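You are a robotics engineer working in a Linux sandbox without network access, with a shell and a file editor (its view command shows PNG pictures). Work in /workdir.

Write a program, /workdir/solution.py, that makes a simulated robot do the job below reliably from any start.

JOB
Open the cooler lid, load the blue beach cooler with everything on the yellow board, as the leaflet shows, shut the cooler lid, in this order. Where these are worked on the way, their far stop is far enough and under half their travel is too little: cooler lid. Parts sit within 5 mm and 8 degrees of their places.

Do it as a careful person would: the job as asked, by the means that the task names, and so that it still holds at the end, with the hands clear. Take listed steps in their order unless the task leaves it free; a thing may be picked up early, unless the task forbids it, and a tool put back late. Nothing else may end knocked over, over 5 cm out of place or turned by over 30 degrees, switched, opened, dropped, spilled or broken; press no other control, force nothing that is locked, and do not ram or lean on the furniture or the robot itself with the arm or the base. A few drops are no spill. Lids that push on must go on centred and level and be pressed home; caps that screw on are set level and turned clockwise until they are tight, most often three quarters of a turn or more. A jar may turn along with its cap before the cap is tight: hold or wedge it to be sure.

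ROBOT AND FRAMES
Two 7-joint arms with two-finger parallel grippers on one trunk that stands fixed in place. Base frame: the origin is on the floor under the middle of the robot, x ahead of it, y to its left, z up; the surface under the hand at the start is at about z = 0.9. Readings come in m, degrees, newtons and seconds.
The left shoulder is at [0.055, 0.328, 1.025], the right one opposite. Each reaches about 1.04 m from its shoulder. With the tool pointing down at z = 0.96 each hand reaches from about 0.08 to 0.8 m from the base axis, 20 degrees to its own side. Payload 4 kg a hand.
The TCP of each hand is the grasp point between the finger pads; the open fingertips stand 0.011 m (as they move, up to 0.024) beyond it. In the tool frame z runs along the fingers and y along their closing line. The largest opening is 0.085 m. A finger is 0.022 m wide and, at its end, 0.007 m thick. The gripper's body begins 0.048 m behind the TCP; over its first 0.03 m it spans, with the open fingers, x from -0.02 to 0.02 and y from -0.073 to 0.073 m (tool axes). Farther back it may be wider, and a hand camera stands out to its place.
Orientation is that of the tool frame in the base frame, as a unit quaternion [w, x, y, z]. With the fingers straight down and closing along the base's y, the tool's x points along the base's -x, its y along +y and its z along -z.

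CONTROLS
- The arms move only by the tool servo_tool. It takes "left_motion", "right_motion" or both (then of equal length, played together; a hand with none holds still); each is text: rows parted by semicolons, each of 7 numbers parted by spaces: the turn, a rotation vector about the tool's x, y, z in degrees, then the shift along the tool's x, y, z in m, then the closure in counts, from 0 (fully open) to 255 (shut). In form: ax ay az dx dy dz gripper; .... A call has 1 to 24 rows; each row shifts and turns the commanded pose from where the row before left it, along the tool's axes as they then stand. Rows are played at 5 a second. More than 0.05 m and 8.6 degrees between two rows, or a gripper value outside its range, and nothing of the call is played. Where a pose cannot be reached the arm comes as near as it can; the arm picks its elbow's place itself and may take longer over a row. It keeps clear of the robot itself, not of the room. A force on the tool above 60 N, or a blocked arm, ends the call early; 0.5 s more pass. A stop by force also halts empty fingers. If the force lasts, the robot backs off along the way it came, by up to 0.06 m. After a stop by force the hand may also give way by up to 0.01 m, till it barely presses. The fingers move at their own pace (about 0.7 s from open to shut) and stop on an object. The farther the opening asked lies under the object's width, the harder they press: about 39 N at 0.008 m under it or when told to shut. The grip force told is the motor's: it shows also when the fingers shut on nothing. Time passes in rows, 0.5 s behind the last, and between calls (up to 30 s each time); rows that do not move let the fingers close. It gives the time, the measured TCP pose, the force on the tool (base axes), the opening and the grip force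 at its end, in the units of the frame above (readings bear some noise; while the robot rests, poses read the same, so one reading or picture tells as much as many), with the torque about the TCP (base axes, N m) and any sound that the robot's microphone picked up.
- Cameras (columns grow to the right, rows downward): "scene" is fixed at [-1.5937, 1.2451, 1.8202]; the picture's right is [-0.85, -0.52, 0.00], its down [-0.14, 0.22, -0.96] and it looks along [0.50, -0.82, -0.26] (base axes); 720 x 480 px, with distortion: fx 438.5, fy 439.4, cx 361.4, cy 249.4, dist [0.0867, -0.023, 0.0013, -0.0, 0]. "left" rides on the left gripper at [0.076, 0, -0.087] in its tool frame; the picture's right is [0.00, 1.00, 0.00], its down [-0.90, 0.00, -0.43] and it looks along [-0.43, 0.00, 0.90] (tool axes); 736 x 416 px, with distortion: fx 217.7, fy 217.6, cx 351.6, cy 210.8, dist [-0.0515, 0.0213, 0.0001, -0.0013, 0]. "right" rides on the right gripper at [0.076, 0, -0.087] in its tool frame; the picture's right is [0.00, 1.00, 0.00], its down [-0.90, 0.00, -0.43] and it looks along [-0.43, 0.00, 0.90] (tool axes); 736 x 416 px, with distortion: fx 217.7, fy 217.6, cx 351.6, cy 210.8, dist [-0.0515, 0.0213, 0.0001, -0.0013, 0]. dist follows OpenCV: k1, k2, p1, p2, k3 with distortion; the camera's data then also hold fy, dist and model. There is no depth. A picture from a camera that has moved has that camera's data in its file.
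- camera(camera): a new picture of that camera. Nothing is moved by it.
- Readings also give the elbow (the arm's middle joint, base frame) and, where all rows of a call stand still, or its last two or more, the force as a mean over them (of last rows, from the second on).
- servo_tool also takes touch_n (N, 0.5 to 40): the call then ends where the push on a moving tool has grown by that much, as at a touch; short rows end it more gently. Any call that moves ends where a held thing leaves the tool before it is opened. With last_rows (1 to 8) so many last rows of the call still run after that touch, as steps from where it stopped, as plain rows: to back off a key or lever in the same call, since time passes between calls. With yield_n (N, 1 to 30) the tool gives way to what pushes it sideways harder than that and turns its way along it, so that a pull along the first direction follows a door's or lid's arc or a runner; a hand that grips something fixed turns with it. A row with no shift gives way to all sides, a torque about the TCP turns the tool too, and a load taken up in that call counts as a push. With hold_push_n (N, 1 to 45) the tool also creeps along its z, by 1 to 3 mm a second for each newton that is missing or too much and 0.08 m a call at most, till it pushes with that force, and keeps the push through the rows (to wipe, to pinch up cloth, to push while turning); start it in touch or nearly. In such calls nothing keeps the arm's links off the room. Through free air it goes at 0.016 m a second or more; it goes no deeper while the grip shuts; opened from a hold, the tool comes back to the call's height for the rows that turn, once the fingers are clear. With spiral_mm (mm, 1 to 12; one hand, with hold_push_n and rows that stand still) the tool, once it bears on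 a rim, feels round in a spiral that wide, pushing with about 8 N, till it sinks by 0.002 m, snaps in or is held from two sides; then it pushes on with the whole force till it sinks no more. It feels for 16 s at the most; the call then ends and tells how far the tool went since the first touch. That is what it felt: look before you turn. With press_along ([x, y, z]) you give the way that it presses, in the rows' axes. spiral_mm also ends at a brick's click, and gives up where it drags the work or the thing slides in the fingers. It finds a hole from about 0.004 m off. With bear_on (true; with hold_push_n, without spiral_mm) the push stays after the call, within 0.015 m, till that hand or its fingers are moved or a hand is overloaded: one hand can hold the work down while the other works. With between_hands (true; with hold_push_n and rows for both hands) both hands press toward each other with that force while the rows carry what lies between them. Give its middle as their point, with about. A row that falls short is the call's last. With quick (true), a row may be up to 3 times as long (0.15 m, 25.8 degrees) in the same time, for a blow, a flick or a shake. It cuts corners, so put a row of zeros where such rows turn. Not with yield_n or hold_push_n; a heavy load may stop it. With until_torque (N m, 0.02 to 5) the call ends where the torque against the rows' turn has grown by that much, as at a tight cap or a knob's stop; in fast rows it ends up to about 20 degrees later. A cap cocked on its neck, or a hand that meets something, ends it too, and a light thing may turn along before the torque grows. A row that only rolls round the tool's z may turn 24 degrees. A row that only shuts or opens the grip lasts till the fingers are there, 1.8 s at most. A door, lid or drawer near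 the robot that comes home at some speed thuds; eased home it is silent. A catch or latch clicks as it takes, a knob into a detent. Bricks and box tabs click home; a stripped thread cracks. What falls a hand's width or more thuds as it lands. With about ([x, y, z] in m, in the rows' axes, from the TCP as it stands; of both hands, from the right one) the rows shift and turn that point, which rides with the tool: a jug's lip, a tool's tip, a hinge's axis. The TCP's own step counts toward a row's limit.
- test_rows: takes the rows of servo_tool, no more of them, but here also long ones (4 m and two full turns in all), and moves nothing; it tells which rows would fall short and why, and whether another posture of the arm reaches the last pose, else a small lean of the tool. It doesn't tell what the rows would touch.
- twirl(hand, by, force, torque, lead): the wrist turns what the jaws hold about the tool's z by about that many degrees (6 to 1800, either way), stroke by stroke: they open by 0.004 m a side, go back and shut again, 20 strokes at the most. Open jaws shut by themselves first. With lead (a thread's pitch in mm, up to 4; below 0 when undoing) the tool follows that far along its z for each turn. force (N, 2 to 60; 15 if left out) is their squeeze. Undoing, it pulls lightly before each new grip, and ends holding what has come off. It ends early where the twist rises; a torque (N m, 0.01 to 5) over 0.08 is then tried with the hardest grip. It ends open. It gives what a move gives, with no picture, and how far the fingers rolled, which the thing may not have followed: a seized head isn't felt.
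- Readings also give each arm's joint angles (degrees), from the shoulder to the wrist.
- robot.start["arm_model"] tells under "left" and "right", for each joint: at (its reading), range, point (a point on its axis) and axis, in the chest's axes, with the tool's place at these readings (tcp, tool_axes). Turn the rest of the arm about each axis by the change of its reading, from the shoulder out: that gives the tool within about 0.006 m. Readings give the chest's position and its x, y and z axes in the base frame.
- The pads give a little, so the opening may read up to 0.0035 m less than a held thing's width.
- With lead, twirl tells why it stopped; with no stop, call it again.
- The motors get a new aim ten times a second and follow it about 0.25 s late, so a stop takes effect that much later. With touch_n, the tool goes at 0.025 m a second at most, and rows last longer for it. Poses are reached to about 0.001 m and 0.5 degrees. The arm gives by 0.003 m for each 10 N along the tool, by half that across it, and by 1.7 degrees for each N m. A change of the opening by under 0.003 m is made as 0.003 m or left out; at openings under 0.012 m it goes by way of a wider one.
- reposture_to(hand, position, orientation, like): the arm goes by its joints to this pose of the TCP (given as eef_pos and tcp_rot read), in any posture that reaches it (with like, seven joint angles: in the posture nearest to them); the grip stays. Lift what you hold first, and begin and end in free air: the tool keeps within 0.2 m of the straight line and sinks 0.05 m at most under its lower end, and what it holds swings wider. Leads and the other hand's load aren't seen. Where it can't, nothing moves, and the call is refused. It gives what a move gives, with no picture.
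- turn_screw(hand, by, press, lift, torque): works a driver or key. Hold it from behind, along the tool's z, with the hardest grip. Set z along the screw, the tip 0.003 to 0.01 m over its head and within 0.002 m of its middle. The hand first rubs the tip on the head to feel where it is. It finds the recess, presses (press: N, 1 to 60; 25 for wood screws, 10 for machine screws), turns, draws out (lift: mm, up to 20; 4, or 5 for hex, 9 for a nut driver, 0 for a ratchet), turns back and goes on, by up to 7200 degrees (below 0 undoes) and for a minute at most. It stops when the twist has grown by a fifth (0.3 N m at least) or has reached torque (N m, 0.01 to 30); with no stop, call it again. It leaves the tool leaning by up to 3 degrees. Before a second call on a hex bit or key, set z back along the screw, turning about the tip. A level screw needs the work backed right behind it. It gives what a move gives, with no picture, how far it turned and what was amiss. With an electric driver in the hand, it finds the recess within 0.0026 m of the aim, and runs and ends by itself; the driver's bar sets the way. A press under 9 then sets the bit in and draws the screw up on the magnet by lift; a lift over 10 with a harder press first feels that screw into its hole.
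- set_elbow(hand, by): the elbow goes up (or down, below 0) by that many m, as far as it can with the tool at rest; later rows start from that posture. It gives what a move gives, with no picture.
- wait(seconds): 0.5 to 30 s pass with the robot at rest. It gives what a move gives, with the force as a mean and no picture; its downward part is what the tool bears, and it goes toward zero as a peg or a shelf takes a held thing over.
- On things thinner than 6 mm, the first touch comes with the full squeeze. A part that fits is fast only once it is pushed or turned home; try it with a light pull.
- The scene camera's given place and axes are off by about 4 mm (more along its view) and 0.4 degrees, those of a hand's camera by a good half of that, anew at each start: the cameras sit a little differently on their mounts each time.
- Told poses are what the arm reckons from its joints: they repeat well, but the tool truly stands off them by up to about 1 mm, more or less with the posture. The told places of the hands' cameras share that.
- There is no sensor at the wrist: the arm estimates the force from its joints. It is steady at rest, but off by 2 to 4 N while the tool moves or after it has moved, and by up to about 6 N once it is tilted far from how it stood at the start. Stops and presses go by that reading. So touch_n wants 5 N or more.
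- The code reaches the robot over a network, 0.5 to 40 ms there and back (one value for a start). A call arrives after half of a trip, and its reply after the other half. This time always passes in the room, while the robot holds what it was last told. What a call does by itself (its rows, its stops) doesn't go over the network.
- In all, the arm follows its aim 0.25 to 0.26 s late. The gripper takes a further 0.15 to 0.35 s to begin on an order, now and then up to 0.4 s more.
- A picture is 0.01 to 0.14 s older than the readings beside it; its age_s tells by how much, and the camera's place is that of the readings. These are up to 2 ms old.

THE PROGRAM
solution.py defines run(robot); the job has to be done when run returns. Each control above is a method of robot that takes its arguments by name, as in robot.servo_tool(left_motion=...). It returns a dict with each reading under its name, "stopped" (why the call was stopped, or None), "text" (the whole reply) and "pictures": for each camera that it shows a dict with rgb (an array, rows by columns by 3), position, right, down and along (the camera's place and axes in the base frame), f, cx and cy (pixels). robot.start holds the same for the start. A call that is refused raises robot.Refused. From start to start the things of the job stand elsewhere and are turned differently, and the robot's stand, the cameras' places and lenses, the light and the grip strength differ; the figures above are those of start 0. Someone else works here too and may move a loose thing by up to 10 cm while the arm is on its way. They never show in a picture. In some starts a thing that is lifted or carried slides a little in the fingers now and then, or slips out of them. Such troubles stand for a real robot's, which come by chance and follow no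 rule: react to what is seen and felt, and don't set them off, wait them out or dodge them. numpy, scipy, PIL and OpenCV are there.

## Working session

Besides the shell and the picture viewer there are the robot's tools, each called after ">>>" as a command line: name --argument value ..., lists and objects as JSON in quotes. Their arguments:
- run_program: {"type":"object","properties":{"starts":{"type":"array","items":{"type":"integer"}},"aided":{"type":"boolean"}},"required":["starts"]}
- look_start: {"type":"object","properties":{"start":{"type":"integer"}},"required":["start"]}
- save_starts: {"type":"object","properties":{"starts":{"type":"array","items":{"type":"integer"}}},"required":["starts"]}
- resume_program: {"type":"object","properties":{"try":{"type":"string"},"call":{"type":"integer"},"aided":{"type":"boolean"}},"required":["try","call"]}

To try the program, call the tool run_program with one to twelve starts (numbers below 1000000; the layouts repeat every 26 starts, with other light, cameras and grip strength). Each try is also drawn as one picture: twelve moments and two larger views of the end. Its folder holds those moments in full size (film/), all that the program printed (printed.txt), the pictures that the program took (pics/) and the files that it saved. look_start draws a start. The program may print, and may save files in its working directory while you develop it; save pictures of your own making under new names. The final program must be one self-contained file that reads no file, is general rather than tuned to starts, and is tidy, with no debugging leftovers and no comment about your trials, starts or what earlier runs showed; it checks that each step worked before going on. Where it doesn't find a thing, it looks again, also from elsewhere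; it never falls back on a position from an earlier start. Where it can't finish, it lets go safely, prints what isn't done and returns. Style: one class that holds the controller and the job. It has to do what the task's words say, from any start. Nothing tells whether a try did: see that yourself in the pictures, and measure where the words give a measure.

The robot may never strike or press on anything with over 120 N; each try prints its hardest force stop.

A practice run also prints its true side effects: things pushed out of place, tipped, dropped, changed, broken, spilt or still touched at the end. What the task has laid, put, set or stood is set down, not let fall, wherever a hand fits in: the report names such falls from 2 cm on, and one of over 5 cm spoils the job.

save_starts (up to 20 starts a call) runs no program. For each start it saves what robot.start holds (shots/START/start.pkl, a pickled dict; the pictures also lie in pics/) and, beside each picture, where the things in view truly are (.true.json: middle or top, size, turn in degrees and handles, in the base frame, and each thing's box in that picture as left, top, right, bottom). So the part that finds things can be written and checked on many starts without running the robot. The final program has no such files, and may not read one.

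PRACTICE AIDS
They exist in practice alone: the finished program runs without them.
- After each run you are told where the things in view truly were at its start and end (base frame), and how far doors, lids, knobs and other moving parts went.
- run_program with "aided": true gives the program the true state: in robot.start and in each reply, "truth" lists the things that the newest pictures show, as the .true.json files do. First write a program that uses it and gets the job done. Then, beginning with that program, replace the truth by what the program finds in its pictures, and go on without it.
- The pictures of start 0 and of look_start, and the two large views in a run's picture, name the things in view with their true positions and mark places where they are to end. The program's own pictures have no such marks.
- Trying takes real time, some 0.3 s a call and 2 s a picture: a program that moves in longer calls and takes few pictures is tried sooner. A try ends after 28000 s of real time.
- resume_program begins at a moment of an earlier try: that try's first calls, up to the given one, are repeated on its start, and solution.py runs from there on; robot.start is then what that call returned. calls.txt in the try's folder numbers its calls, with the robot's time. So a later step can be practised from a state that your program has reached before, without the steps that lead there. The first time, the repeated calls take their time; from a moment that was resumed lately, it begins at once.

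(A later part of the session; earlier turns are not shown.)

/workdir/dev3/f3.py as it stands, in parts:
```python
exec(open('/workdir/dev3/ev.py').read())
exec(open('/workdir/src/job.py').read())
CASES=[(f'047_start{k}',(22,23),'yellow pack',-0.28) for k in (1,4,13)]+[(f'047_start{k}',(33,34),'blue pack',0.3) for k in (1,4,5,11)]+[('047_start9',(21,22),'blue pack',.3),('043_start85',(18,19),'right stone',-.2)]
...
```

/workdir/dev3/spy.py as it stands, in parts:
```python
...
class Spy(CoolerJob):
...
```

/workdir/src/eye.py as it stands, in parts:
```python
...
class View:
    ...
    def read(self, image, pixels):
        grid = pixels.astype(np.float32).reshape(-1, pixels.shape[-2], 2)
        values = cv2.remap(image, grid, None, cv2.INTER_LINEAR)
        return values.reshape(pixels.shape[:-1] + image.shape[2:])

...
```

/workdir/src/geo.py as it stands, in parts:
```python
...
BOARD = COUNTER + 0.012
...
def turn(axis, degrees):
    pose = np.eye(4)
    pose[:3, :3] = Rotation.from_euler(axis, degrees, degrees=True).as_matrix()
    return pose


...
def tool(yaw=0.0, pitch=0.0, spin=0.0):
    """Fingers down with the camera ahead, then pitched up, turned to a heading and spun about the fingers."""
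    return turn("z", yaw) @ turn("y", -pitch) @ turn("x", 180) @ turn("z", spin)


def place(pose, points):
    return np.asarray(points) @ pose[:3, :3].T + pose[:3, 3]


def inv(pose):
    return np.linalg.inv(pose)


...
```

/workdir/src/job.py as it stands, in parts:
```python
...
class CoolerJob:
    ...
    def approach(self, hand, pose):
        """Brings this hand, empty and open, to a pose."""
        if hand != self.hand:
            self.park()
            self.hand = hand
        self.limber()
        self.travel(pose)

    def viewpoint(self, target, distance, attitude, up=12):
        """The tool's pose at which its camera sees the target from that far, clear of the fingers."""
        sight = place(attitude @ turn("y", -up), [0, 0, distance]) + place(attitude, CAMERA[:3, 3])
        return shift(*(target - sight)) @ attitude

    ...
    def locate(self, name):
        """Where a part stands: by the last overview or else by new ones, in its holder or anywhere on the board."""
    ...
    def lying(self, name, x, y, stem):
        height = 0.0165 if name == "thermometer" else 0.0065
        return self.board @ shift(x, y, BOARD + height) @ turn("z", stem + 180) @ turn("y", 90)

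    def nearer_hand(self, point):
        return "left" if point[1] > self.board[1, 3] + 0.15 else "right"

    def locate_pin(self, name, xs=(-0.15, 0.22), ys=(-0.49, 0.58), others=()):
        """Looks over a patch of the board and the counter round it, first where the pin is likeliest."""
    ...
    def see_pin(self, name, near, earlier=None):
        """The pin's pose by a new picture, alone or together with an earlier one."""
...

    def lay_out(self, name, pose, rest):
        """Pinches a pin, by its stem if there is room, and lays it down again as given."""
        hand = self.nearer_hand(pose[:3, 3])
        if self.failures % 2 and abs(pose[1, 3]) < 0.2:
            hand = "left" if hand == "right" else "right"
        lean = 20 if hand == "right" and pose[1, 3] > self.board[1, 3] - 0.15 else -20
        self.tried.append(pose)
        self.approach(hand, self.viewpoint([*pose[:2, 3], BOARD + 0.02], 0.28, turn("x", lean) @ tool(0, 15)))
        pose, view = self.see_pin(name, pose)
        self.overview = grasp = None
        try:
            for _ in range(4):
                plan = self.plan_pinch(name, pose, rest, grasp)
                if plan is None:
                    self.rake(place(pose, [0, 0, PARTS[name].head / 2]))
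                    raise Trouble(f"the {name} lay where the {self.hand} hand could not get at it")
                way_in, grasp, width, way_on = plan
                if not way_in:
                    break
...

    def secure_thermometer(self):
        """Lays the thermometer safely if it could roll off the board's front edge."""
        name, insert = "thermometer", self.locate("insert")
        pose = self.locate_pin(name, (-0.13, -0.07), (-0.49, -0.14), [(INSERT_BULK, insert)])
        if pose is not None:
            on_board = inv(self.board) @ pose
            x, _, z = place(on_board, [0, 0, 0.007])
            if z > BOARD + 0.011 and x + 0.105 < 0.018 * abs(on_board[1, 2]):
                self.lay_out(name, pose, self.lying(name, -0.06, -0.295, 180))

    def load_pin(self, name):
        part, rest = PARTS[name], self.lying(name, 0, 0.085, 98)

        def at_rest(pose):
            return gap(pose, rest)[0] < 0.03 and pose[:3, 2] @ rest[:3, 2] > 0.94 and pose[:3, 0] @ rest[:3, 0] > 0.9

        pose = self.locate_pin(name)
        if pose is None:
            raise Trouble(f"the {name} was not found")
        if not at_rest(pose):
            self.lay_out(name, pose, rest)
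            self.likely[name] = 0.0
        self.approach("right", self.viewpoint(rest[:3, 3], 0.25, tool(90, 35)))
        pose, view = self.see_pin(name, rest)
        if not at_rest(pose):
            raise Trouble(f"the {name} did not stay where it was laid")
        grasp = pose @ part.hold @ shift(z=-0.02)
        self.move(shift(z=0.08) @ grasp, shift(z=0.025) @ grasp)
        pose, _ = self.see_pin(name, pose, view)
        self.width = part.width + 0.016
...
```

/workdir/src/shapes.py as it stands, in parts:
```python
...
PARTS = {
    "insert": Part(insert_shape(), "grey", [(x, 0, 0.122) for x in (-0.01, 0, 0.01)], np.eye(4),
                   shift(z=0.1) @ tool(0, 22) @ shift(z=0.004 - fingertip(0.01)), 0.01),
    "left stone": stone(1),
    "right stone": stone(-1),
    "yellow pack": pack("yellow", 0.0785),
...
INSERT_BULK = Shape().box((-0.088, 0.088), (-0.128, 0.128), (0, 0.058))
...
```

```bash
cd /workdir && cp -r src src_old/v10 && python3 - <<'E'
p='src/job.py'; s=open(p).read()
old=s[s.index('    def lay_out(self, name, pose, rest):'):s.index('        self.overview = grasp = None\n')]
new='''    def study_pin(self, name, pose):
        """Looks at a pin from near by with the hand that is to take it; gives its pose and the picture."""
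        hand = self.nearer_hand(pose[:3, 3])
        if self.failures % 2 and abs(pose[1, 3]) < 0.2:
            hand = "left" if hand == "right" else "right"
        lean = 20 if hand == "right" and pose[1, 3] > self.board[1, 3] - 0.15 else -20
        self.tried.append(pose)
        self.approach(hand, self.viewpoint([*pose[:2, 3], BOARD + 0.02], 0.28, turn("x", lean) @ tool(0, 15)))
        return self.see_pin(name, pose)

    def lay_out(self, name, pose, view, rest):
        """Pinches a pin, by its stem if there is room, and lays it down again as given."""
'''
s=s.replace(old,new)
old=s[s.index('    def secure_thermometer(self):'):s.index('    def load_pin(self, name):')]
new='''    def may_roll_off(self, pose):
        on_board = inv(self.board) @ pose
        x, _, z = place(on_board, [0, 0, 0.007])
        return z > BOARD + 0.011 and x + 0.105 < 0.018 * abs(on_board[1, 2])

    def secure_thermometer(self):
        """Lays the thermometer safely if it could roll off the board's front edge."""
        name, insert = "thermometer", self.locate("insert")
        rough = self.locate_pin(name, (-0.13, -0.07), (-0.49, -0.14), [(INSERT_BULK, insert)])
        if rough is not None:
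            pose, view = self.study_pin(name, rough)
            if self.may_roll_off(rough) or self.may_roll_off(pose):
                self.lay_out(name, pose, view, self.lying(name, -0.06, -0.295, 180))

'''
s=s.replace(old,new)
s=s.replace("            self.lay_out(name, pose, rest)\n","            self.lay_out(name, *self.study_pin(name, pose), rest)\n")
open(p,'w').write(s)
E
diff src_old/v10/job.py src/job.py; cat dev3/res.py; ls dev3; cat build.py
```

```text
562,563c562,563
<     def lay_out(self, name, pose, rest):
<         """Pinches a pin, by its stem if there is room, and lays it down again as given."""
---
>     def study_pin(self, name, pose):
>         """Looks at a pin from near by with the hand that is to take it; gives its pose and the picture."""
570c570,573
<         pose, view = self.see_pin(name, pose)
---
>         return self.see_pin(name, pose)
> 
>     def lay_out(self, name, pose, view, rest):
>         """Pinches a pin, by its stem if there is room, and lays it down again as given."""
593a597,601
>     def may_roll_off(self, pose):
>         on_board = inv(self.board) @ pose
>         x, _, z = place(on_board, [0, 0, 0.007])
>         return z > BOARD + 0.011 and x + 0.105 < 0.018 * abs(on_board[1, 2])
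> 
597,602c605,609
<         pose = self.locate_pin(name, (-0.13, -0.07), (-0.49, -0.14), [(INSERT_BULK, insert)])
<         if pose is not None:
<             on_board = inv(self.board) @ pose
<             x, _, z = place(on_board, [0, 0, 0.007])
<             if z > BOARD + 0.011 and x + 0.105 < 0.018 * abs(on_board[1, 2]):
<                 self.lay_out(name, pose, self.lying(name, -0.06, -0.295, 180))
---
>         rough = self.locate_pin(name, (-0.13, -0.07), (-0.49, -0.14), [(INSERT_BULK, insert)])
>         if rough is not None:
>             pose, view = self.study_pin(name, rough)
>             if self.may_roll_off(rough) or self.may_roll_off(pose):
>                 self.lay_out(name, pose, view, self.lying(name, -0.06, -0.295, 180))
614c621
<             self.lay_out(name, pose, rest)
---
>             self.lay_out(name, *self.study_pin(name, pose), rest)
# usage: res.py RUN SHOT [extra.py] : builds solution.py to go on from that look; prints the call number
exec(open('/workdir/dev3/ev.py').read())
import subprocess,re
run,i=sys.argv[1],int(sys.argv[2]); s=shots(run)[i]; st=run.split('start')[1]
M={h:mount(run,h).tolist() for h in ('left','right')}
call=int(os.path.basename(s['file']).split('_')[0]); 
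code=f'''
_mounts = {M}
def run(robot):
    global camera_mount
    real = camera_mount; order = iter(("left", "right")); robot.start["pictures"] = dict(left=0, right=0)
    camera_mount = lambda p: (np.array(_mounts[next(order)]), 1.0)
    j = Spy(robot); camera_mount = real
    j.state = robot.wait(seconds=0.5); j.hand = {s['hand']!r}
    j.cooler, j.board, j.nest = (a and np.array(a) for a in {[None if s[k] is None else s[k].tolist() for k in ('cooler','board','nest')]})
    j.loaded = {s['loaded']}
    try:
        if "practice" in globals(): practice(j)
        else:
            for name, part in PARTS.items():
                if name in j.loaded: continue
                load = j.load_pin if part.head else getattr(j, "load_" + name.split()[-1])
                print(name, j.insist(name, lambda: load(name), lambda: j.is_loaded(name), 3)); j.loaded.append(name); break
    except Exception as e: print("CRASH", j.state["time_s"], repr(e)[:200], [(f.name, f.lineno) for f in traceback.extract_tb(e.__traceback__)])
    pickle.dump(j.shots, open("shots.pkl", "wb"))
'''
open('/workdir/dev3/_res.py','w').write(code)
subprocess.run(['python3','/workdir/build.py','spy','/workdir/dev3/_res.py']+sys.argv[3:])
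print(s['file'],s['time'],s['tag'])
for l in open(f'/workdir/runs/{run}/calls.txt'):
    if 'camera' in l and f"{s['time']:.1f}" in l: print(l[:100])
_a.py
_res.py
_x.py
aid.py
bias.npy
bias_new.npy
c1.py
c2.py
c3.py
c4.py
c5.py
c6.py
chk.py
ctl.py
ds.py
ev.py
f1.py
f2.py
f3.pkl
f3.py
f4.py
f5.py
fin.py
fing.pkl
fing.py
fing2.py
leaf.py
lf.py
m1.py
m2.py
mounts.pkl
n1.py
n2.py
open.pkl
q1.py
q2.py
q3.py
q4.py
q5.py
q6.py
q7.py
q8.py
q9.py
ref.py
res.py
spy.py
t1.py
t10.py
t11.py
t12.py
t13.py
t14.py
t2.py
t3.py
t4.py
t5.py
t6.py
t7.py
t8.py
t9.py
tr.sh
u1.py
u2.py
u3.py
u4.py
w.py
w1.py
w10.py
w11.py
w2.py
w3.py
w4.py
w5.py
w6.py
w7.py
w8.py
w9.py
x1.py
x10.py
x11.py
x2.py
x3.py
x4.py
x5.py
x6.py
x7.py
x8.py
x9.py
import sys
src=''.join(open(f'/workdir/src/{n}.py').read() for n in ('geo','eye','shapes','find','job'))
if len(sys.argv)>1:
    a=open('/workdir/dev3/aid.py').read(); aid=a[a.index('NAMES ='):a.index('def true_pose')]
    src+=open('/workdir/dev3/spy.py').read().replace('_AID',aid)
    for extra in sys.argv[2:]: src+=open(extra).read()
compile(src,'solution.py','exec')
open('/workdir/solution.py','w').write(src); print(len(src.split('\n')),'lines')
```

```bash
cd /workdir && cat > dev3/x12.py <<'E'

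_ins = Spy.insist
def _short(s, what, *a):
    if what == "right stone": return False
    return _ins(s, what, *a)
Spy.insist = _short
E
python3 - <<'E'
exec(open('/workdir/dev3/ev.py').read())
print(list(PARTS))
E
python3 build.py spy dev3/x12.py
```

```text
['insert', 'left stone', 'right stone', 'yellow pack', 'blue pack', 'green pack', 'red pack', 'thermometer', 'marker']
1568 lines
```

>>> run_program --starts '[3,107,133,135,18,14]' --aided true

```text
start 3: the program ran to its end; ended at 178 s after 85 calls; force stops 0; side effects: none; picture: runs/058_start3/film.png
truly, at the start (base frame, m): cooler lid middle [0.703, -0.255, 1.078], turned to -0.0 degrees (shut 0.0, open 108.0); cooler insert middle [0.437, -0.173, 0.973], turned -90.0 degrees; warming stone middle [0.436, 0.007, 0.965], turned -90.0 degrees; warming stone middle [0.439, -0.353, 0.965], turned -90.0 degrees; yellow tortilla pack middle [0.439, -0.428, 0.965], turned -90.0 degrees; blue tortilla pack middle [0.435, 0.162, 0.965], turned -90.0 degrees; red tortilla pack middle [0.44, -0.508, 0.965], turned -90.0 degrees; green tortilla pack middle [0.436, 0.082, 0.965], turned -90.0 degrees; dial thermometer middle [0.345, -0.439, 0.928], turned -152.0 degrees; table marker middle [0.371, 0.205, 0.918], turned -46.0 degrees; cooler handle middle [0.607, -0.255, 1.0], turned to 112.0 degrees (shut 112.0, open 0.0); yellow parts board middle [0.437, -0.173, 0.922], turned -90.0 degrees; dial middle [0.64, 0.29, 0.948], turned to 0.0 degrees (shut 0.0, open 355.0); kitchen timer middle [0.64, 0.29, 0.917], turned -100.0 degrees; beach cooler middle [0.705, -0.255, 0.982], turned -90.0 degrees; middle drawer middle [0.469, -0.368, 0.754], slid to 0.0 (shut 0.0, open 0.38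)
truly, at the end (base frame, m): cooler lid middle [0.857, -0.255, 1.166], turned to 108.0 degrees (shut 0.0, open 108.0); cooler insert middle [0.705, -0.258, 0.979], turned -90.0 degrees; warming stone middle [0.706, -0.149, 0.991], turned -90.0 degrees; warming stone middle [0.439, -0.353, 0.965], turned -90.0 degrees; yellow tortilla pack middle [0.439, -0.428, 0.965], turned -90.0 degrees; blue tortilla pack middle [0.435, 0.162, 0.965], turned -90.0 degrees; red tortilla pack middle [0.44, -0.508, 0.965], turned -90.0 degrees; green tortilla pack middle [0.436, 0.082, 0.965], turned -90.0 degrees; dial thermometer middle [0.366, -0.472, 0.928], turned 90.0 degrees; table marker middle [0.371, 0.205, 0.918], turned -46.0 degrees
truly, parts that move: cooler lid turns from 0 (shut) to 108 (open) degrees: -0 at the start, -0 to 108 on the way, 108 at the end; cooler handle turns from 112 (shut) to 0 (open) degrees: 112 at the start, 112 to 112 on the way, 112 at the end; dial turns from 0 (shut) to 355 (open) degrees: 0 at the start, 0 to 0 on the way, 0 at the end; middle drawer slides from 0 (shut) to 380 (open) mm: 0 at the start, 0 to 0 on the way, 0 at the end; press lever turns from 0 (shut) to 183 (open) degrees: 183 at the start, 183 to 183 on the way, 183 at the end; left drawer slides from 0 (shut) to 380 (open) mm: 0 at the start, 0 to 0 on the way, 0 at the end
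Not done: right stone, yellow pack, blue pack, green pack, red pack, thermometer, marker, turn the dial upright, shut the lid
178

start 107: the program ran to its end; ended at 189 s after 87 calls; force stops 0; side effects: none; picture: runs/058_start107/film.png
truly, at the start (base frame, m): cooler lid middle [0.703, -0.255, 1.078], turned to -0.0 degrees (shut 0.0, open 108.0); cooler insert middle [0.437, -0.173, 0.973], turned -90.0 degrees; warming stone middle [0.436, 0.007, 0.965], turned -90.0 degrees; warming stone middle [0.439, -0.353, 0.965], turned -90.0 degrees; yellow tortilla pack middle [0.439, -0.428, 0.965], turned -90.0 degrees; blue tortilla pack middle [0.435, 0.162, 0.965], turned -90.0 degrees; red tortilla pack middle [0.44, -0.508, 0.965], turned -90.0 degrees; green tortilla pack middle [0.436, 0.082, 0.965], turned -90.0 degrees; dial thermometer middle [0.345, -0.439, 0.928], turned -152.0 degrees; table marker middle [0.371, 0.205, 0.918], turned -46.0 degrees; cooler handle middle [0.607, -0.255, 1.0], turned to 112.0 degrees (shut 112.0, open 0.0); yellow parts board middle [0.437, -0.173, 0.922], turned -90.0 degrees; dial middle [0.64, 0.29, 0.948], turned to 0.0 degrees (shut 0.0, open 355.0); kitchen timer middle [0.64, 0.29, 0.917], turned -100.0 degrees; beach cooler middle [0.705, -0.255, 0.982], turned -90.0 degrees; middle drawer middle [0.469, -0.368, 0.754], slid to 0.0 (shut 0.0, open 0.38)
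truly, at the end (base frame, m): cooler lid middle [0.857, -0.255, 1.166], turned to 108.0 degrees (shut 0.0, open 108.0); cooler insert middle [0.705, -0.252, 0.979], turned -91.0 degrees; warming stone middle [0.709, -0.143, 0.991], turned -91.0 degrees; warming stone middle [0.439, -0.353, 0.965], turned -90.0 degrees; yellow tortilla pack middle [0.439, -0.428, 0.965], turned -90.0 degrees; blue tortilla pack middle [0.435, 0.162, 0.965], turned -90.0 degrees; red tortilla pack middle [0.44, -0.508, 0.965], turned -90.0 degrees; green tortilla pack middle [0.436, 0.082, 0.965], turned -90.0 degrees; dial thermometer middle [0.361, -0.475, 0.926], turned 93.0 degrees; table marker middle [0.371, 0.205, 0.918], turned -46.0 degrees
truly, parts that move: cooler lid turns from 0 (shut) to 108 (open) degrees: -0 at the start, -0 to 108 on the way, 108 at the end; cooler handle turns from 112 (shut) to 0 (open) degrees: 112 at the start, 112 to 112 on the way, 112 at the end; dial turns from 0 (shut) to 355 (open) degrees: 0 at the start, 0 to 0 on the way, 0 at the end; middle drawer slides from 0 (shut) to 380 (open) mm: 0 at the start, 0 to 0 on the way, 0 at the end; press lever turns from 0 (shut) to 183 (open) degrees: 183 at the start, 183 to 183 on the way, 183 at the end; left drawer slides from 0 (shut) to 380 (open) mm: 0 at the start, 0 to 0 on the way, 0 at the end
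Not done: right stone, yellow pack, blue pack, green pack, red pack, thermometer, marker, turn the dial upright, shut the lid
189

start 133: the program ran to its end; ended at 181 s after 85 calls; force stops 0; side effects: none; picture: runs/058_start133/film.png
truly, at the start (base frame, m): cooler lid middle [0.703, -0.255, 1.078], turned to -0.0 degrees (shut 0.0, open 108.0); cooler insert middle [0.437, -0.173, 0.973], turned -90.0 degrees; warming stone middle [0.436, 0.007, 0.965], turned -90.0 degrees; warming stone middle [0.439, -0.353, 0.965], turned -90.0 degrees; yellow tortilla pack middle [0.439, -0.428, 0.965], turned -90.0 degrees; blue tortilla pack middle [0.435, 0.162, 0.965], turned -90.0 degrees; red tortilla pack middle [0.44, -0.508, 0.965], turned -90.0 degrees; green tortilla pack middle [0.436, 0.082, 0.965], turned -90.0 degrees; dial thermometer middle [0.345, -0.439, 0.928], turned -152.0 degrees; table marker middle [0.371, 0.205, 0.918], turned -46.0 degrees; cooler handle middle [0.607, -0.255, 1.0], turned to 112.0 degrees (shut 112.0, open 0.0); yellow parts board middle [0.437, -0.173, 0.922], turned -90.0 degrees; dial middle [0.64, 0.29, 0.948], turned to 0.0 degrees (shut 0.0, open 355.0); kitchen timer middle [0.64, 0.29, 0.917], turned -100.0 degrees; beach cooler middle [0.705, -0.255, 0.982], turned -90.0 degrees; middle drawer middle [0.469, -0.368, 0.754], slid to 0.0 (shut 0.0, open 0.38)
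truly, at the end (base frame, m): cooler lid middle [0.857, -0.255, 1.166], turned to 108.0 degrees (shut 0.0, open 108.0); cooler insert middle [0.704, -0.253, 0.979], turned -91.0 degrees; warming stone middle [0.706, -0.143, 0.991], turned -91.0 degrees; warming stone middle [0.439, -0.353, 0.965], turned -90.0 degrees; yellow tortilla pack middle [0.439, -0.428, 0.965], turned -90.0 degrees; blue tortilla pack middle [0.435, 0.162, 0.965], turned -90.0 degrees; red tortilla pack middle [0.44, -0.508, 0.965], turned -90.0 degrees; green tortilla pack middle [0.436, 0.082, 0.965], turned -90.0 degrees; dial thermometer middle [0.363, -0.471, 0.928], turned 92.0 degrees; table marker middle [0.371, 0.205, 0.918], turned -46.0 degrees
truly, parts that move: cooler lid turns from 0 (shut) to 108 (open) degrees: -0 at the start, -0 to 108 on the way, 108 at the end; cooler handle turns from 112 (shut) to 0 (open) degrees: 112 at the start, 112 to 112 on the way, 112 at the end; dial turns from 0 (shut) to 355 (open) degrees: 0 at the start, 0 to 0 on the way, 0 at the end; middle drawer slides from 0 (shut) to 380 (open) mm: 0 at the start, 0 to 0 on the way, 0 at the end; press lever turns from 0 (shut) to 183 (open) degrees: 183 at the start, 183 to 183 on the way, 183 at the end; left drawer slides from 0 (shut) to 380 (open) mm: 0 at the start, 0 to 0 on the way, 0 at the end
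Not done: right stone, yellow pack, blue pack, green pack, red pack, thermometer, marker, turn the dial upright, shut the lid
181

start 135: the program ran to its end; ended at 174 s after 78 calls; force stops 0; side effects: none; picture: runs/058_start135/film.png
truly, at the start (base frame, m): cooler lid middle [0.653, -0.055, 1.078], turned to -0.0 degrees (shut 0.0, open 108.0); cooler insert middle [0.395, -0.018, 0.973], turned 88.0 degrees; warming stone middle [0.383, 0.177, 0.965], turned -90.0 degrees; warming stone middle [0.38, -0.183, 0.965], turned -90.0 degrees; yellow tortilla pack middle [0.38, -0.258, 0.965], turned -90.0 degrees; blue tortilla pack middle [0.384, 0.332, 0.965], turned -90.0 degrees; red tortilla pack middle [0.379, -0.338, 0.965], turned -90.0 degrees; green tortilla pack middle [0.383, 0.252, 0.965], turned -90.0 degrees; dial thermometer middle [0.434, -0.411, 0.928], turned 15.0 degrees; table marker middle [0.318, 0.419, 0.918], turned 135.0 degrees; dial middle [0.59, 0.49, 0.948], turned to 0.0 degrees (shut 0.0, open 355.0); tortilla middle [0.615, 0.25, 0.906], its own corners [[0.668, 0.205, 0.906], [0.66, 0.303, 0.906], [0.561, 0.295, 0.906], [0.57, 0.196, 0.906]], 100% lying open; white plate middle [0.615, 0.25, 0.91], turned -90.0 degrees; kitchen timer middle [0.59, 0.49, 0.917], turned -100.0 degrees; cooler handle middle [0.557, -0.055, 1.0], turned to 112.0 degrees (shut 112.0, open 0.0); left drawer middle [0.419, 0.305, 0.754], slid to 0.0 (shut 0.0, open 0.38)
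truly, at the end (base frame, m): cooler lid middle [0.807, -0.057, 1.166], turned to 108.0 degrees (shut 0.0, open 108.0); cooler insert middle [0.654, -0.06, 0.979], turned 91.0 degrees; warming stone middle [0.654, 0.051, 0.991], turned -89.0 degrees; warming stone middle [0.38, -0.183, 0.965], turned -90.0 degrees; yellow tortilla pack middle [0.38, -0.258, 0.965], turned -90.0 degrees; blue tortilla pack middle [0.384, 0.332, 0.965], turned -90.0 degrees; red tortilla pack middle [0.379, -0.338, 0.965], turned -90.0 degrees; green tortilla pack middle [0.383, 0.252, 0.965], turned -90.0 degrees; dial thermometer middle [0.435, -0.41, 0.928], turned 15.0 degrees; table marker middle [0.318, 0.419, 0.918], turned 135.0 degrees; cooler leaflet middle [0.375, -0.69, 1.033], turned -90.0 degrees
truly, parts that move: cooler lid turns from 0 (shut) to 108 (open) degrees: -0 at the start, -0 to 108 on the way, 108 at the end; dial turns from 0 (shut) to 355 (open) degrees: 0 at the start, 0 to 0 on the way, 0 at the end; cooler handle turns from 112 (shut) to 0 (open) degrees: 112 at the start, 112 to 112 on the way, 112 at the end; left drawer slides from 0 (shut) to 380 (open) mm: 0 at the start, 0 to 0 on the way, 0 at the end; press lever turns from 0 (shut) to 183 (open) degrees: 183 at the start, 183 to 183 on the way, 183 at the end; middle drawer slides from 0 (shut) to 380 (open) mm: 0 at the start, 0 to 0 on the way, 0 at the end
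81 OFF locate thermometer [-170.  -31.   -5.] -17
85 OFF pin thermometer [-142.  -63.   -1.] 0
secure the thermometer: the thermometer lay where the right hand could not get at it
   at 85 shot 8 lay_out
Not done: right stone, yellow pack, blue pack, green pack, red pack, thermometer, marker, turn the dial upright, shut the lid
174

start 18: the program ran to its end; ended at 175 s after 73 calls; force stops 0; side effects: none; picture: runs/058_start18/film.png
truly, at the start (base frame, m): cooler lid middle [0.603, -0.055, 1.078], turned to -0.0 degrees (shut 0.0, open 108.0); cooler insert middle [0.327, 0.009, 0.973], turned -113.0 degrees; warming stone middle [0.34, 0.19, 0.965], turned -90.0 degrees; warming stone middle [0.34, -0.17, 0.965], turned -90.0 degrees; yellow tortilla pack middle [0.34, -0.245, 0.965], turned -90.0 degrees; blue tortilla pack middle [0.34, 0.345, 0.965], turned -90.0 degrees; red tortilla pack middle [0.34, -0.325, 0.965], turned -90.0 degrees; green tortilla pack middle [0.34, 0.265, 0.965], turned -90.0 degrees; dial thermometer middle [0.246, -0.414, 0.928], turned 32.0 degrees; table marker middle [0.367, 0.393, 0.918], turned -79.0 degrees; dial middle [0.54, 0.49, 0.948], turned to 0.0 degrees (shut 0.0, open 355.0); tortilla middle [0.565, 0.25, 0.906], its own corners [[0.618, 0.205, 0.906], [0.61, 0.303, 0.906], [0.511, 0.295, 0.906], [0.52, 0.196, 0.906]], 100% lying open; white plate middle [0.565, 0.25, 0.91], turned -90.0 degrees; kitchen timer middle [0.54, 0.49, 0.917], turned -100.0 degrees; cooler handle middle [0.507, -0.055, 1.0], turned to 112.0 degrees (shut 112.0, open 0.0); press lever middle [0.659, -0.309, 0.939], turned to 183.0 degrees (shut 0.0, open 183.0)
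truly, at the end (base frame, m): cooler lid middle [0.758, -0.049, 1.166], turned to 108.0 degrees (shut 0.0, open 108.0); cooler insert middle [0.606, -0.048, 0.979], turned -90.0 degrees; warming stone middle [0.606, 0.062, 0.991], turned -90.0 degrees; warming stone middle [0.34, -0.17, 0.965], turned -90.0 degrees; yellow tortilla pack middle [0.34, -0.245, 0.965], turned -90.0 degrees; blue tortilla pack middle [0.34, 0.345, 0.965], turned -90.0 degrees; red tortilla pack middle [0.34, -0.325, 0.965], turned -90.0 degrees; green tortilla pack middle [0.34, 0.265, 0.965], turned -90.0 degrees; dial thermometer middle [0.244, -0.415, 0.928], turned 32.0 degrees; table marker middle [0.367, 0.393, 0.918], turned -79.0 degrees; cooler leaflet middle [0.325, -0.69, 1.033], turned -90.0 degrees; dial middle [0.54, 0.49, 0.948], turned to 0.0 degrees (shut 0.0, open 355.0)
truly, parts that move: cooler lid turns from 0 (shut) to 108 (open) degrees: -0 at the start, -0 to 108 on the way, 108 at the end; dial turns from 0 (shut) to 355 (open) degrees: 0 at the start, 0 to 0 on the way, 0 at the end; cooler handle turns from 112 (shut) to 0 (open) degrees: 112 at the start, 112 to 112 on the way, 112 at the end; press lever turns from 0 (shut) to 183 (open) degrees: 183 at the start, 183 to 183 on the way, 183 at the end; middle drawer slides from 0 (shut) to 380 (open) mm: 0 at the start, 0 to 0 on the way, 0 at the end; left drawer slides from 0 (shut) to 380 (open) mm: 0 at the start, 0 to 0 on the way, 0 at the end
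Not done: right stone, yellow pack, blue pack, green pack, red pack, thermometer, marker, turn the dial upright, shut the lid
175

start 14: the program ran to its end; ended at 188 s after 91 calls; force stops 0; side effects: none; picture: runs/058_start14/film.png
truly, at the start (base frame, m): cooler lid middle [0.603, -0.205, 1.078], turned to -0.0 degrees (shut 0.0, open 108.0); cooler insert middle [0.333, -0.151, 0.973], turned -89.0 degrees; warming stone middle [0.332, 0.029, 0.965], turned -89.0 degrees; warming stone middle [0.335, -0.331, 0.965], turned -89.0 degrees; yellow tortilla pack middle [0.336, -0.406, 0.965], turned -89.0 degrees; blue tortilla pack middle [0.33, 0.184, 0.965], turned -89.0 degrees; red tortilla pack middle [0.337, -0.486, 0.965], turned -89.0 degrees; green tortilla pack middle [0.331, 0.104, 0.965], turned -89.0 degrees; dial thermometer middle [0.243, -0.59, 0.916], turned -101.0 degrees; table marker middle [0.417, 0.161, 0.918], turned 7.0 degrees; cooler handle middle [0.507, -0.205, 1.0], turned to 112.0 degrees (shut 112.0, open 0.0); dial middle [0.54, 0.34, 0.948], turned to 0.0 degrees (shut 0.0, open 355.0); kitchen timer middle [0.54, 0.34, 0.917], turned -100.0 degrees; yellow parts board middle [0.333, -0.151, 0.922], turned -89.0 degrees; beach cooler middle [0.605, -0.205, 0.982], turned -90.0 degrees; press lever middle [0.659, -0.459, 0.939], turned to 183.0 degrees (shut 0.0, open 183.0)
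truly, at the end (base frame, m): cooler lid middle [0.757, -0.206, 1.166], turned to 108.0 degrees (shut 0.0, open 108.0); cooler insert middle [0.605, -0.206, 0.979], turned -90.0 degrees; warming stone middle [0.604, -0.097, 0.991], turned -90.0 degrees; warming stone middle [0.335, -0.331, 0.965], turned -89.0 degrees; yellow tortilla pack middle [0.336, -0.406, 0.965], turned -89.0 degrees; blue tortilla pack middle [0.33, 0.184, 0.965], turned -89.0 degrees; red tortilla pack middle [0.337, -0.486, 0.965], turned -89.0 degrees; green tortilla pack middle [0.331, 0.104, 0.965], turned -89.0 degrees; dial thermometer middle [0.243, -0.59, 0.916], turned -101.0 degrees; table marker middle [0.417, 0.161, 0.918], turned 7.0 degrees
truly, parts that move: cooler lid turns from 0 (shut) to 108 (open) degrees: -0 at the start, -0 to 108 on the way, 108 at the end; cooler handle turns from 112 (shut) to 0 (open) degrees: 112 at the start, 112 to 112 on the way, 112 at the end; dial turns from 0 (shut) to 355 (open) degrees: 0 at the start, 0 to 0 on the way, 0 at the end; press lever turns from 0 (shut) to 183 (open) degrees: 183 at the start, 183 to 183 on the way, 183 at the end; middle drawer slides from 0 (shut) to 380 (open) mm: 0 at the start, 0 to 0 on the way, 0 at the end; left drawer slides from 0 (shut) to 380 (open) mm: 0 at the start, 0 to 0 on the way, 0 at the end
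insert: the insert does not sit in the fingers as it was taken
   at 92 shot 11 load_insert>aim>aim
Not done: right stone, yellow pack, blue pack, green pack, red pack, thermometer, marker, turn the dial upright, shut the lid
188
```

```bash
cd /workdir && for r in 3 107 133 18 14; do echo == $r; sed -n '/STEP secure/,/STEP insert/p' runs/058_start$r/log.txt | grep "locate th\|pin th\|TROUBLE" | cut -c1-170; done; sed -n '/STEP insert/,/STEP left/p' runs/058_start14/log.txt | cut -c1-220 | head -40; python3 build.py; awk 'length>140{print FILENAME": "FNR": "length}' solution.py; python3 -m pyflakes solution.py 2>&1 | head
```

```text
== 3
  63.6      locate thermometer [0.345, -0.439, 0.928] -152.0 90 err [-0.3 -0.4 -0.5] 0
  67.2      pin thermometer [0.345, -0.439, 0.928] -152.0 90 err [ 0.4  0.1 -0.4] 0
  74.9      pin thermometer [0.345, -0.439, 0.928] -152.0 90 err [ 0.7  0.2 -0.3] 0
== 107
  71.6      locate thermometer [0.345, -0.439, 0.928] -152.0 90 err [ 1.1  1.6 -0.5] 0
  75.4      pin thermometer [0.345, -0.439, 0.928] -152.0 90 err [ 1.4  1.7 -0.4] 0
  83.4      pin thermometer [0.345, -0.439, 0.928] -152.0 90 err [ 1.8  2.  -0.3] 0
== 133
  64.2      locate thermometer [0.345, -0.439, 0.928] -152.0 90 err [ 1.   2.  -0.5] 0
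  67.9      pin thermometer [0.345, -0.439, 0.928] -152.0 90 err [ 0.8  2.1 -0.4] 0
  75.5      pin thermometer [0.345, -0.439, 0.928] -152.0 90 err [ 1.3  2.3 -0.3] 0
== 18
  81.0      locate thermometer [0.246, -0.414, 0.928] 32.0 90 err [-0.7  0.8 -0.4] 0
  85.0      pin thermometer [0.246, -0.414, 0.928] 32.0 90 err [ 0.6  1.7 -0.4] 0
== 14
  62.5      locate thermometer [0.243, -0.59, 0.916] -101.0 90 err [-0.1 -0.6 -0.4] 0
  66.5      pin thermometer [0.243, -0.59, 0.916] -101.0 90 err [-0.5  1.1 -0.4] 0
  66.5 STEP insert
  79.7 move travel r [ 0.255 -0.169  1.129] e [ 0.4 -0.2  0.6] F [-0.6, 0.1, 0.5] w 0.0851 0.0 J [-17 -32 -30 111 -18  76 -13] 
  79.7   LOOK 9 insert see_standing<see_standing
  79.7      standing insert [0.333, -0.151, 0.973] -89.0 0 err [ 0.4  1.  -0.6] 1
  81.0 move swing r [ 0.324 -0.149  1.09 ] e [0.1 0.4 0.4] F [-0.5, -0.9, 0.2] w 0.0851 0.1 J [-30 -23 -52 111 -11  63 -19] 
  81.0   LOOK 10 insert see_standing<see_standing
  81.0      standing insert [0.333, -0.151, 0.973] -89.0 0 err [ 0.5  0.9 -0.2] 0
  82.8 move pick r [ 0.326 -0.15   1.065] e [ 0.3 -0.9 -0.2] F [-1.1, -0.1, 0.6] w 0.04 0.2 J [-32 -22 -55 115 -10  58 -20] 
  84.7 feel take r [ 0.326 -0.15   1.03 ] e [ 0.  -0.3  0.4] F [-1.0, 0.4, 0.2] w 0.04 0.1 J [-34 -20 -60 119 -10  51 -22] 
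  86.0 grip take r [ 0.326 -0.15   1.031] e [-0.1  1.2 -0.3] F [-0.6, 3.2, -0.2] w 0.0101 35.3 J [-34 -20 -61 119 -10  51 -22] 
  88.1 move take r [ 0.326 -0.149  1.088] e [ 0.3 -0.8  0.4] F [-0.4, 0.7, -7.0] w 0.0095 36.4 J [-31 -22 -53 111 -10  63 -19] 
  91.7 move load_insert r [ 0.597 -0.205  1.209] e [ 0.7  0.7 -1.3] F [-1.2, -0.6, -5.6] w 0.0095 36.5 J [-14  28 -61  57  38  90 -34] 
  91.7   LOOK 11 insert aim<aim
  91.7 TROUBLE the insert does not sit in the fingers as it was taken ['load_insert', 'aim', 'aim']
  92.6 grip back_off r [ 0.597 -0.204  1.208] e [-0.3 -0.2  0. ] F [-1.2, -0.4, -5.4] w 0.0095 36.0 J [-14  28 -61  57  38  90 -34] 
  95.1 put_back back_off r [ 0.326 -0.149  1.22 ] e [-0.6 -0.4  0.3] F [-0.3, 0.0, -5.0] w 0.0095 35.9 J [-35 -22 -48  86 -11  86 -15] 
  96.4 put_back back_off r [ 0.326 -0.149  1.088] e [-1.  -0.5 -0.6] F [-1.4, -0.5, -5.8] w 0.0095 36.3 J [-35 -25 -54 111 -14  64 -15] 
  98.3 put_back back_off r [ 0.326 -0.149  1.042] e [0.6 0.3 0.4] F [-1.0, -0.3, -4.7] w 0.0095 36.2 J [-37 -23 -59 118 -14  55 -16] 
  99.4 feel put_back r [ 0.326 -0.149  1.03 ] e [ 0.6 -0.7  0.4] F [-0.4, -0.5, -3.4] w 0.0095 35.8 J [-39 -24 -61 119 -15  53 -16] 
 100.7 grip put_back r [ 0.326 -0.15   1.031] e [-0.8  0.6  0.1] F [-0.3, -0.1, 0.2] w 0.04 0.0 J [-39 -24 -61 119 -15  53 -16] 
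 102.4 back_off back_off r [ 0.326 -0.149  1.14 ] e [-0.4  0.2 -0.5] F [0.5, -0.3, -0.4] w 0.04 0.1 J [-34 -24 -50 102 -13  73 -15] 
 103.9 grip back_off r [ 0.325 -0.149  1.14 ] e [0.2 0.  0.4] F [0.4, 0.1, -0.3] w 0.0848 0.0 J [-34 -24 -50 102 -12  73 -15] 
 106.5 move travel r [ 0.539 -0.206  1.175] e [-0.1 -0.6 -1. ] F [-0.3, 1.2, -0.8] w 0.0848 0.0 J [-30  18 -70  78  33  75 -39] 
 106.5   LOOK 12 insert look_inside<is_loaded
 109.4 move travel r [ 0.284 -0.152  1.22 ] e [-0.6  0.5  0.1] F [0.3, -1.1, 0.3] w 0.0848 0.1 J [-30 -28 -42  89 -14  89 -14] 
 109.4   LOOK 13 insert survey<locate
 117.7 move travel r [ 0.228 -0.168  1.129] e [-0.4  0.1  0.5] F [0.6, -0.1, -0.6] w 0.0848 0.1 J [-20 -37 -29 112 -22  81  -8] 
 117.7   LOOK 14 insert see_standing<see_standing
 117.7      standing insert [0.306, -0.15, 0.973] -91.0 0 err [ 0.2  0.9 -0.7] 1
 119.0 move swing r [ 0.297 -0.149  1.09 ] e [ 0.1  0.5 -0.5] F [-0.6, 0.3, 0.3] w 0.0848 0.1 J [-33 -31 -50 112 -18  67 -13] 
 119.0   LOOK 15 insert see_standing<see_standing
 119.0      standing insert [0.306, -0.15, 0.973] -91.0 0 err [ 0.3  0.8 -0.3] 0
 120.7 move pick r [ 0.298 -0.149  1.065] e [ 0.6 -0.6  0.2] F [0.5, 0.0, 0.6] w 0.04 0.1 J [-34 -30 -51 116 -19  62 -13] 
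 122.8 feel take r [ 0.298 -0.149  1.03 ] e [-0.8  0.5  0.4] F [-0.8, 1.4, 1.0] w 0.04 0.0 J [-36 -31 -56 121 -20  56 -13] 
 124.1 grip take r [ 0.298 -0.148  1.031] e [-0.1 -0.7 -0.4] F [-1.4, -1.0, 0.6] w 0.0101 36.0 J [-36 -31 -56 121 -20  56 -13] 
 126.2 move take r [ 0.298 -0.149  1.087] e [0.4 1.  0.6] F [-0.2, 0.5, -5.6] w 0.0101 36.0 J [-34 -31 -50 112 -18  67 -14] 
 130.5 move load_insert r [ 0.596 -0.206  1.209] e [ 1.4  0.5 -1.8] F [-0.3, 0.0, -5.8] w 0.0101 36.2 J [-16  29 -65  57  40  90 -35] 
 130.5   LOOK 16 insert aim<aim
 130.5      held insert [0.606, -0.205, 1.15] -90.0 0 err [-0.2  0.2 -0.6] 0
 130.5      slide [-0.1 -0.2 -0.3 -0.2  0.  -0.3]
1490 lines
solution.py: 1190: 144
python3.13: No module named pyflakes
```

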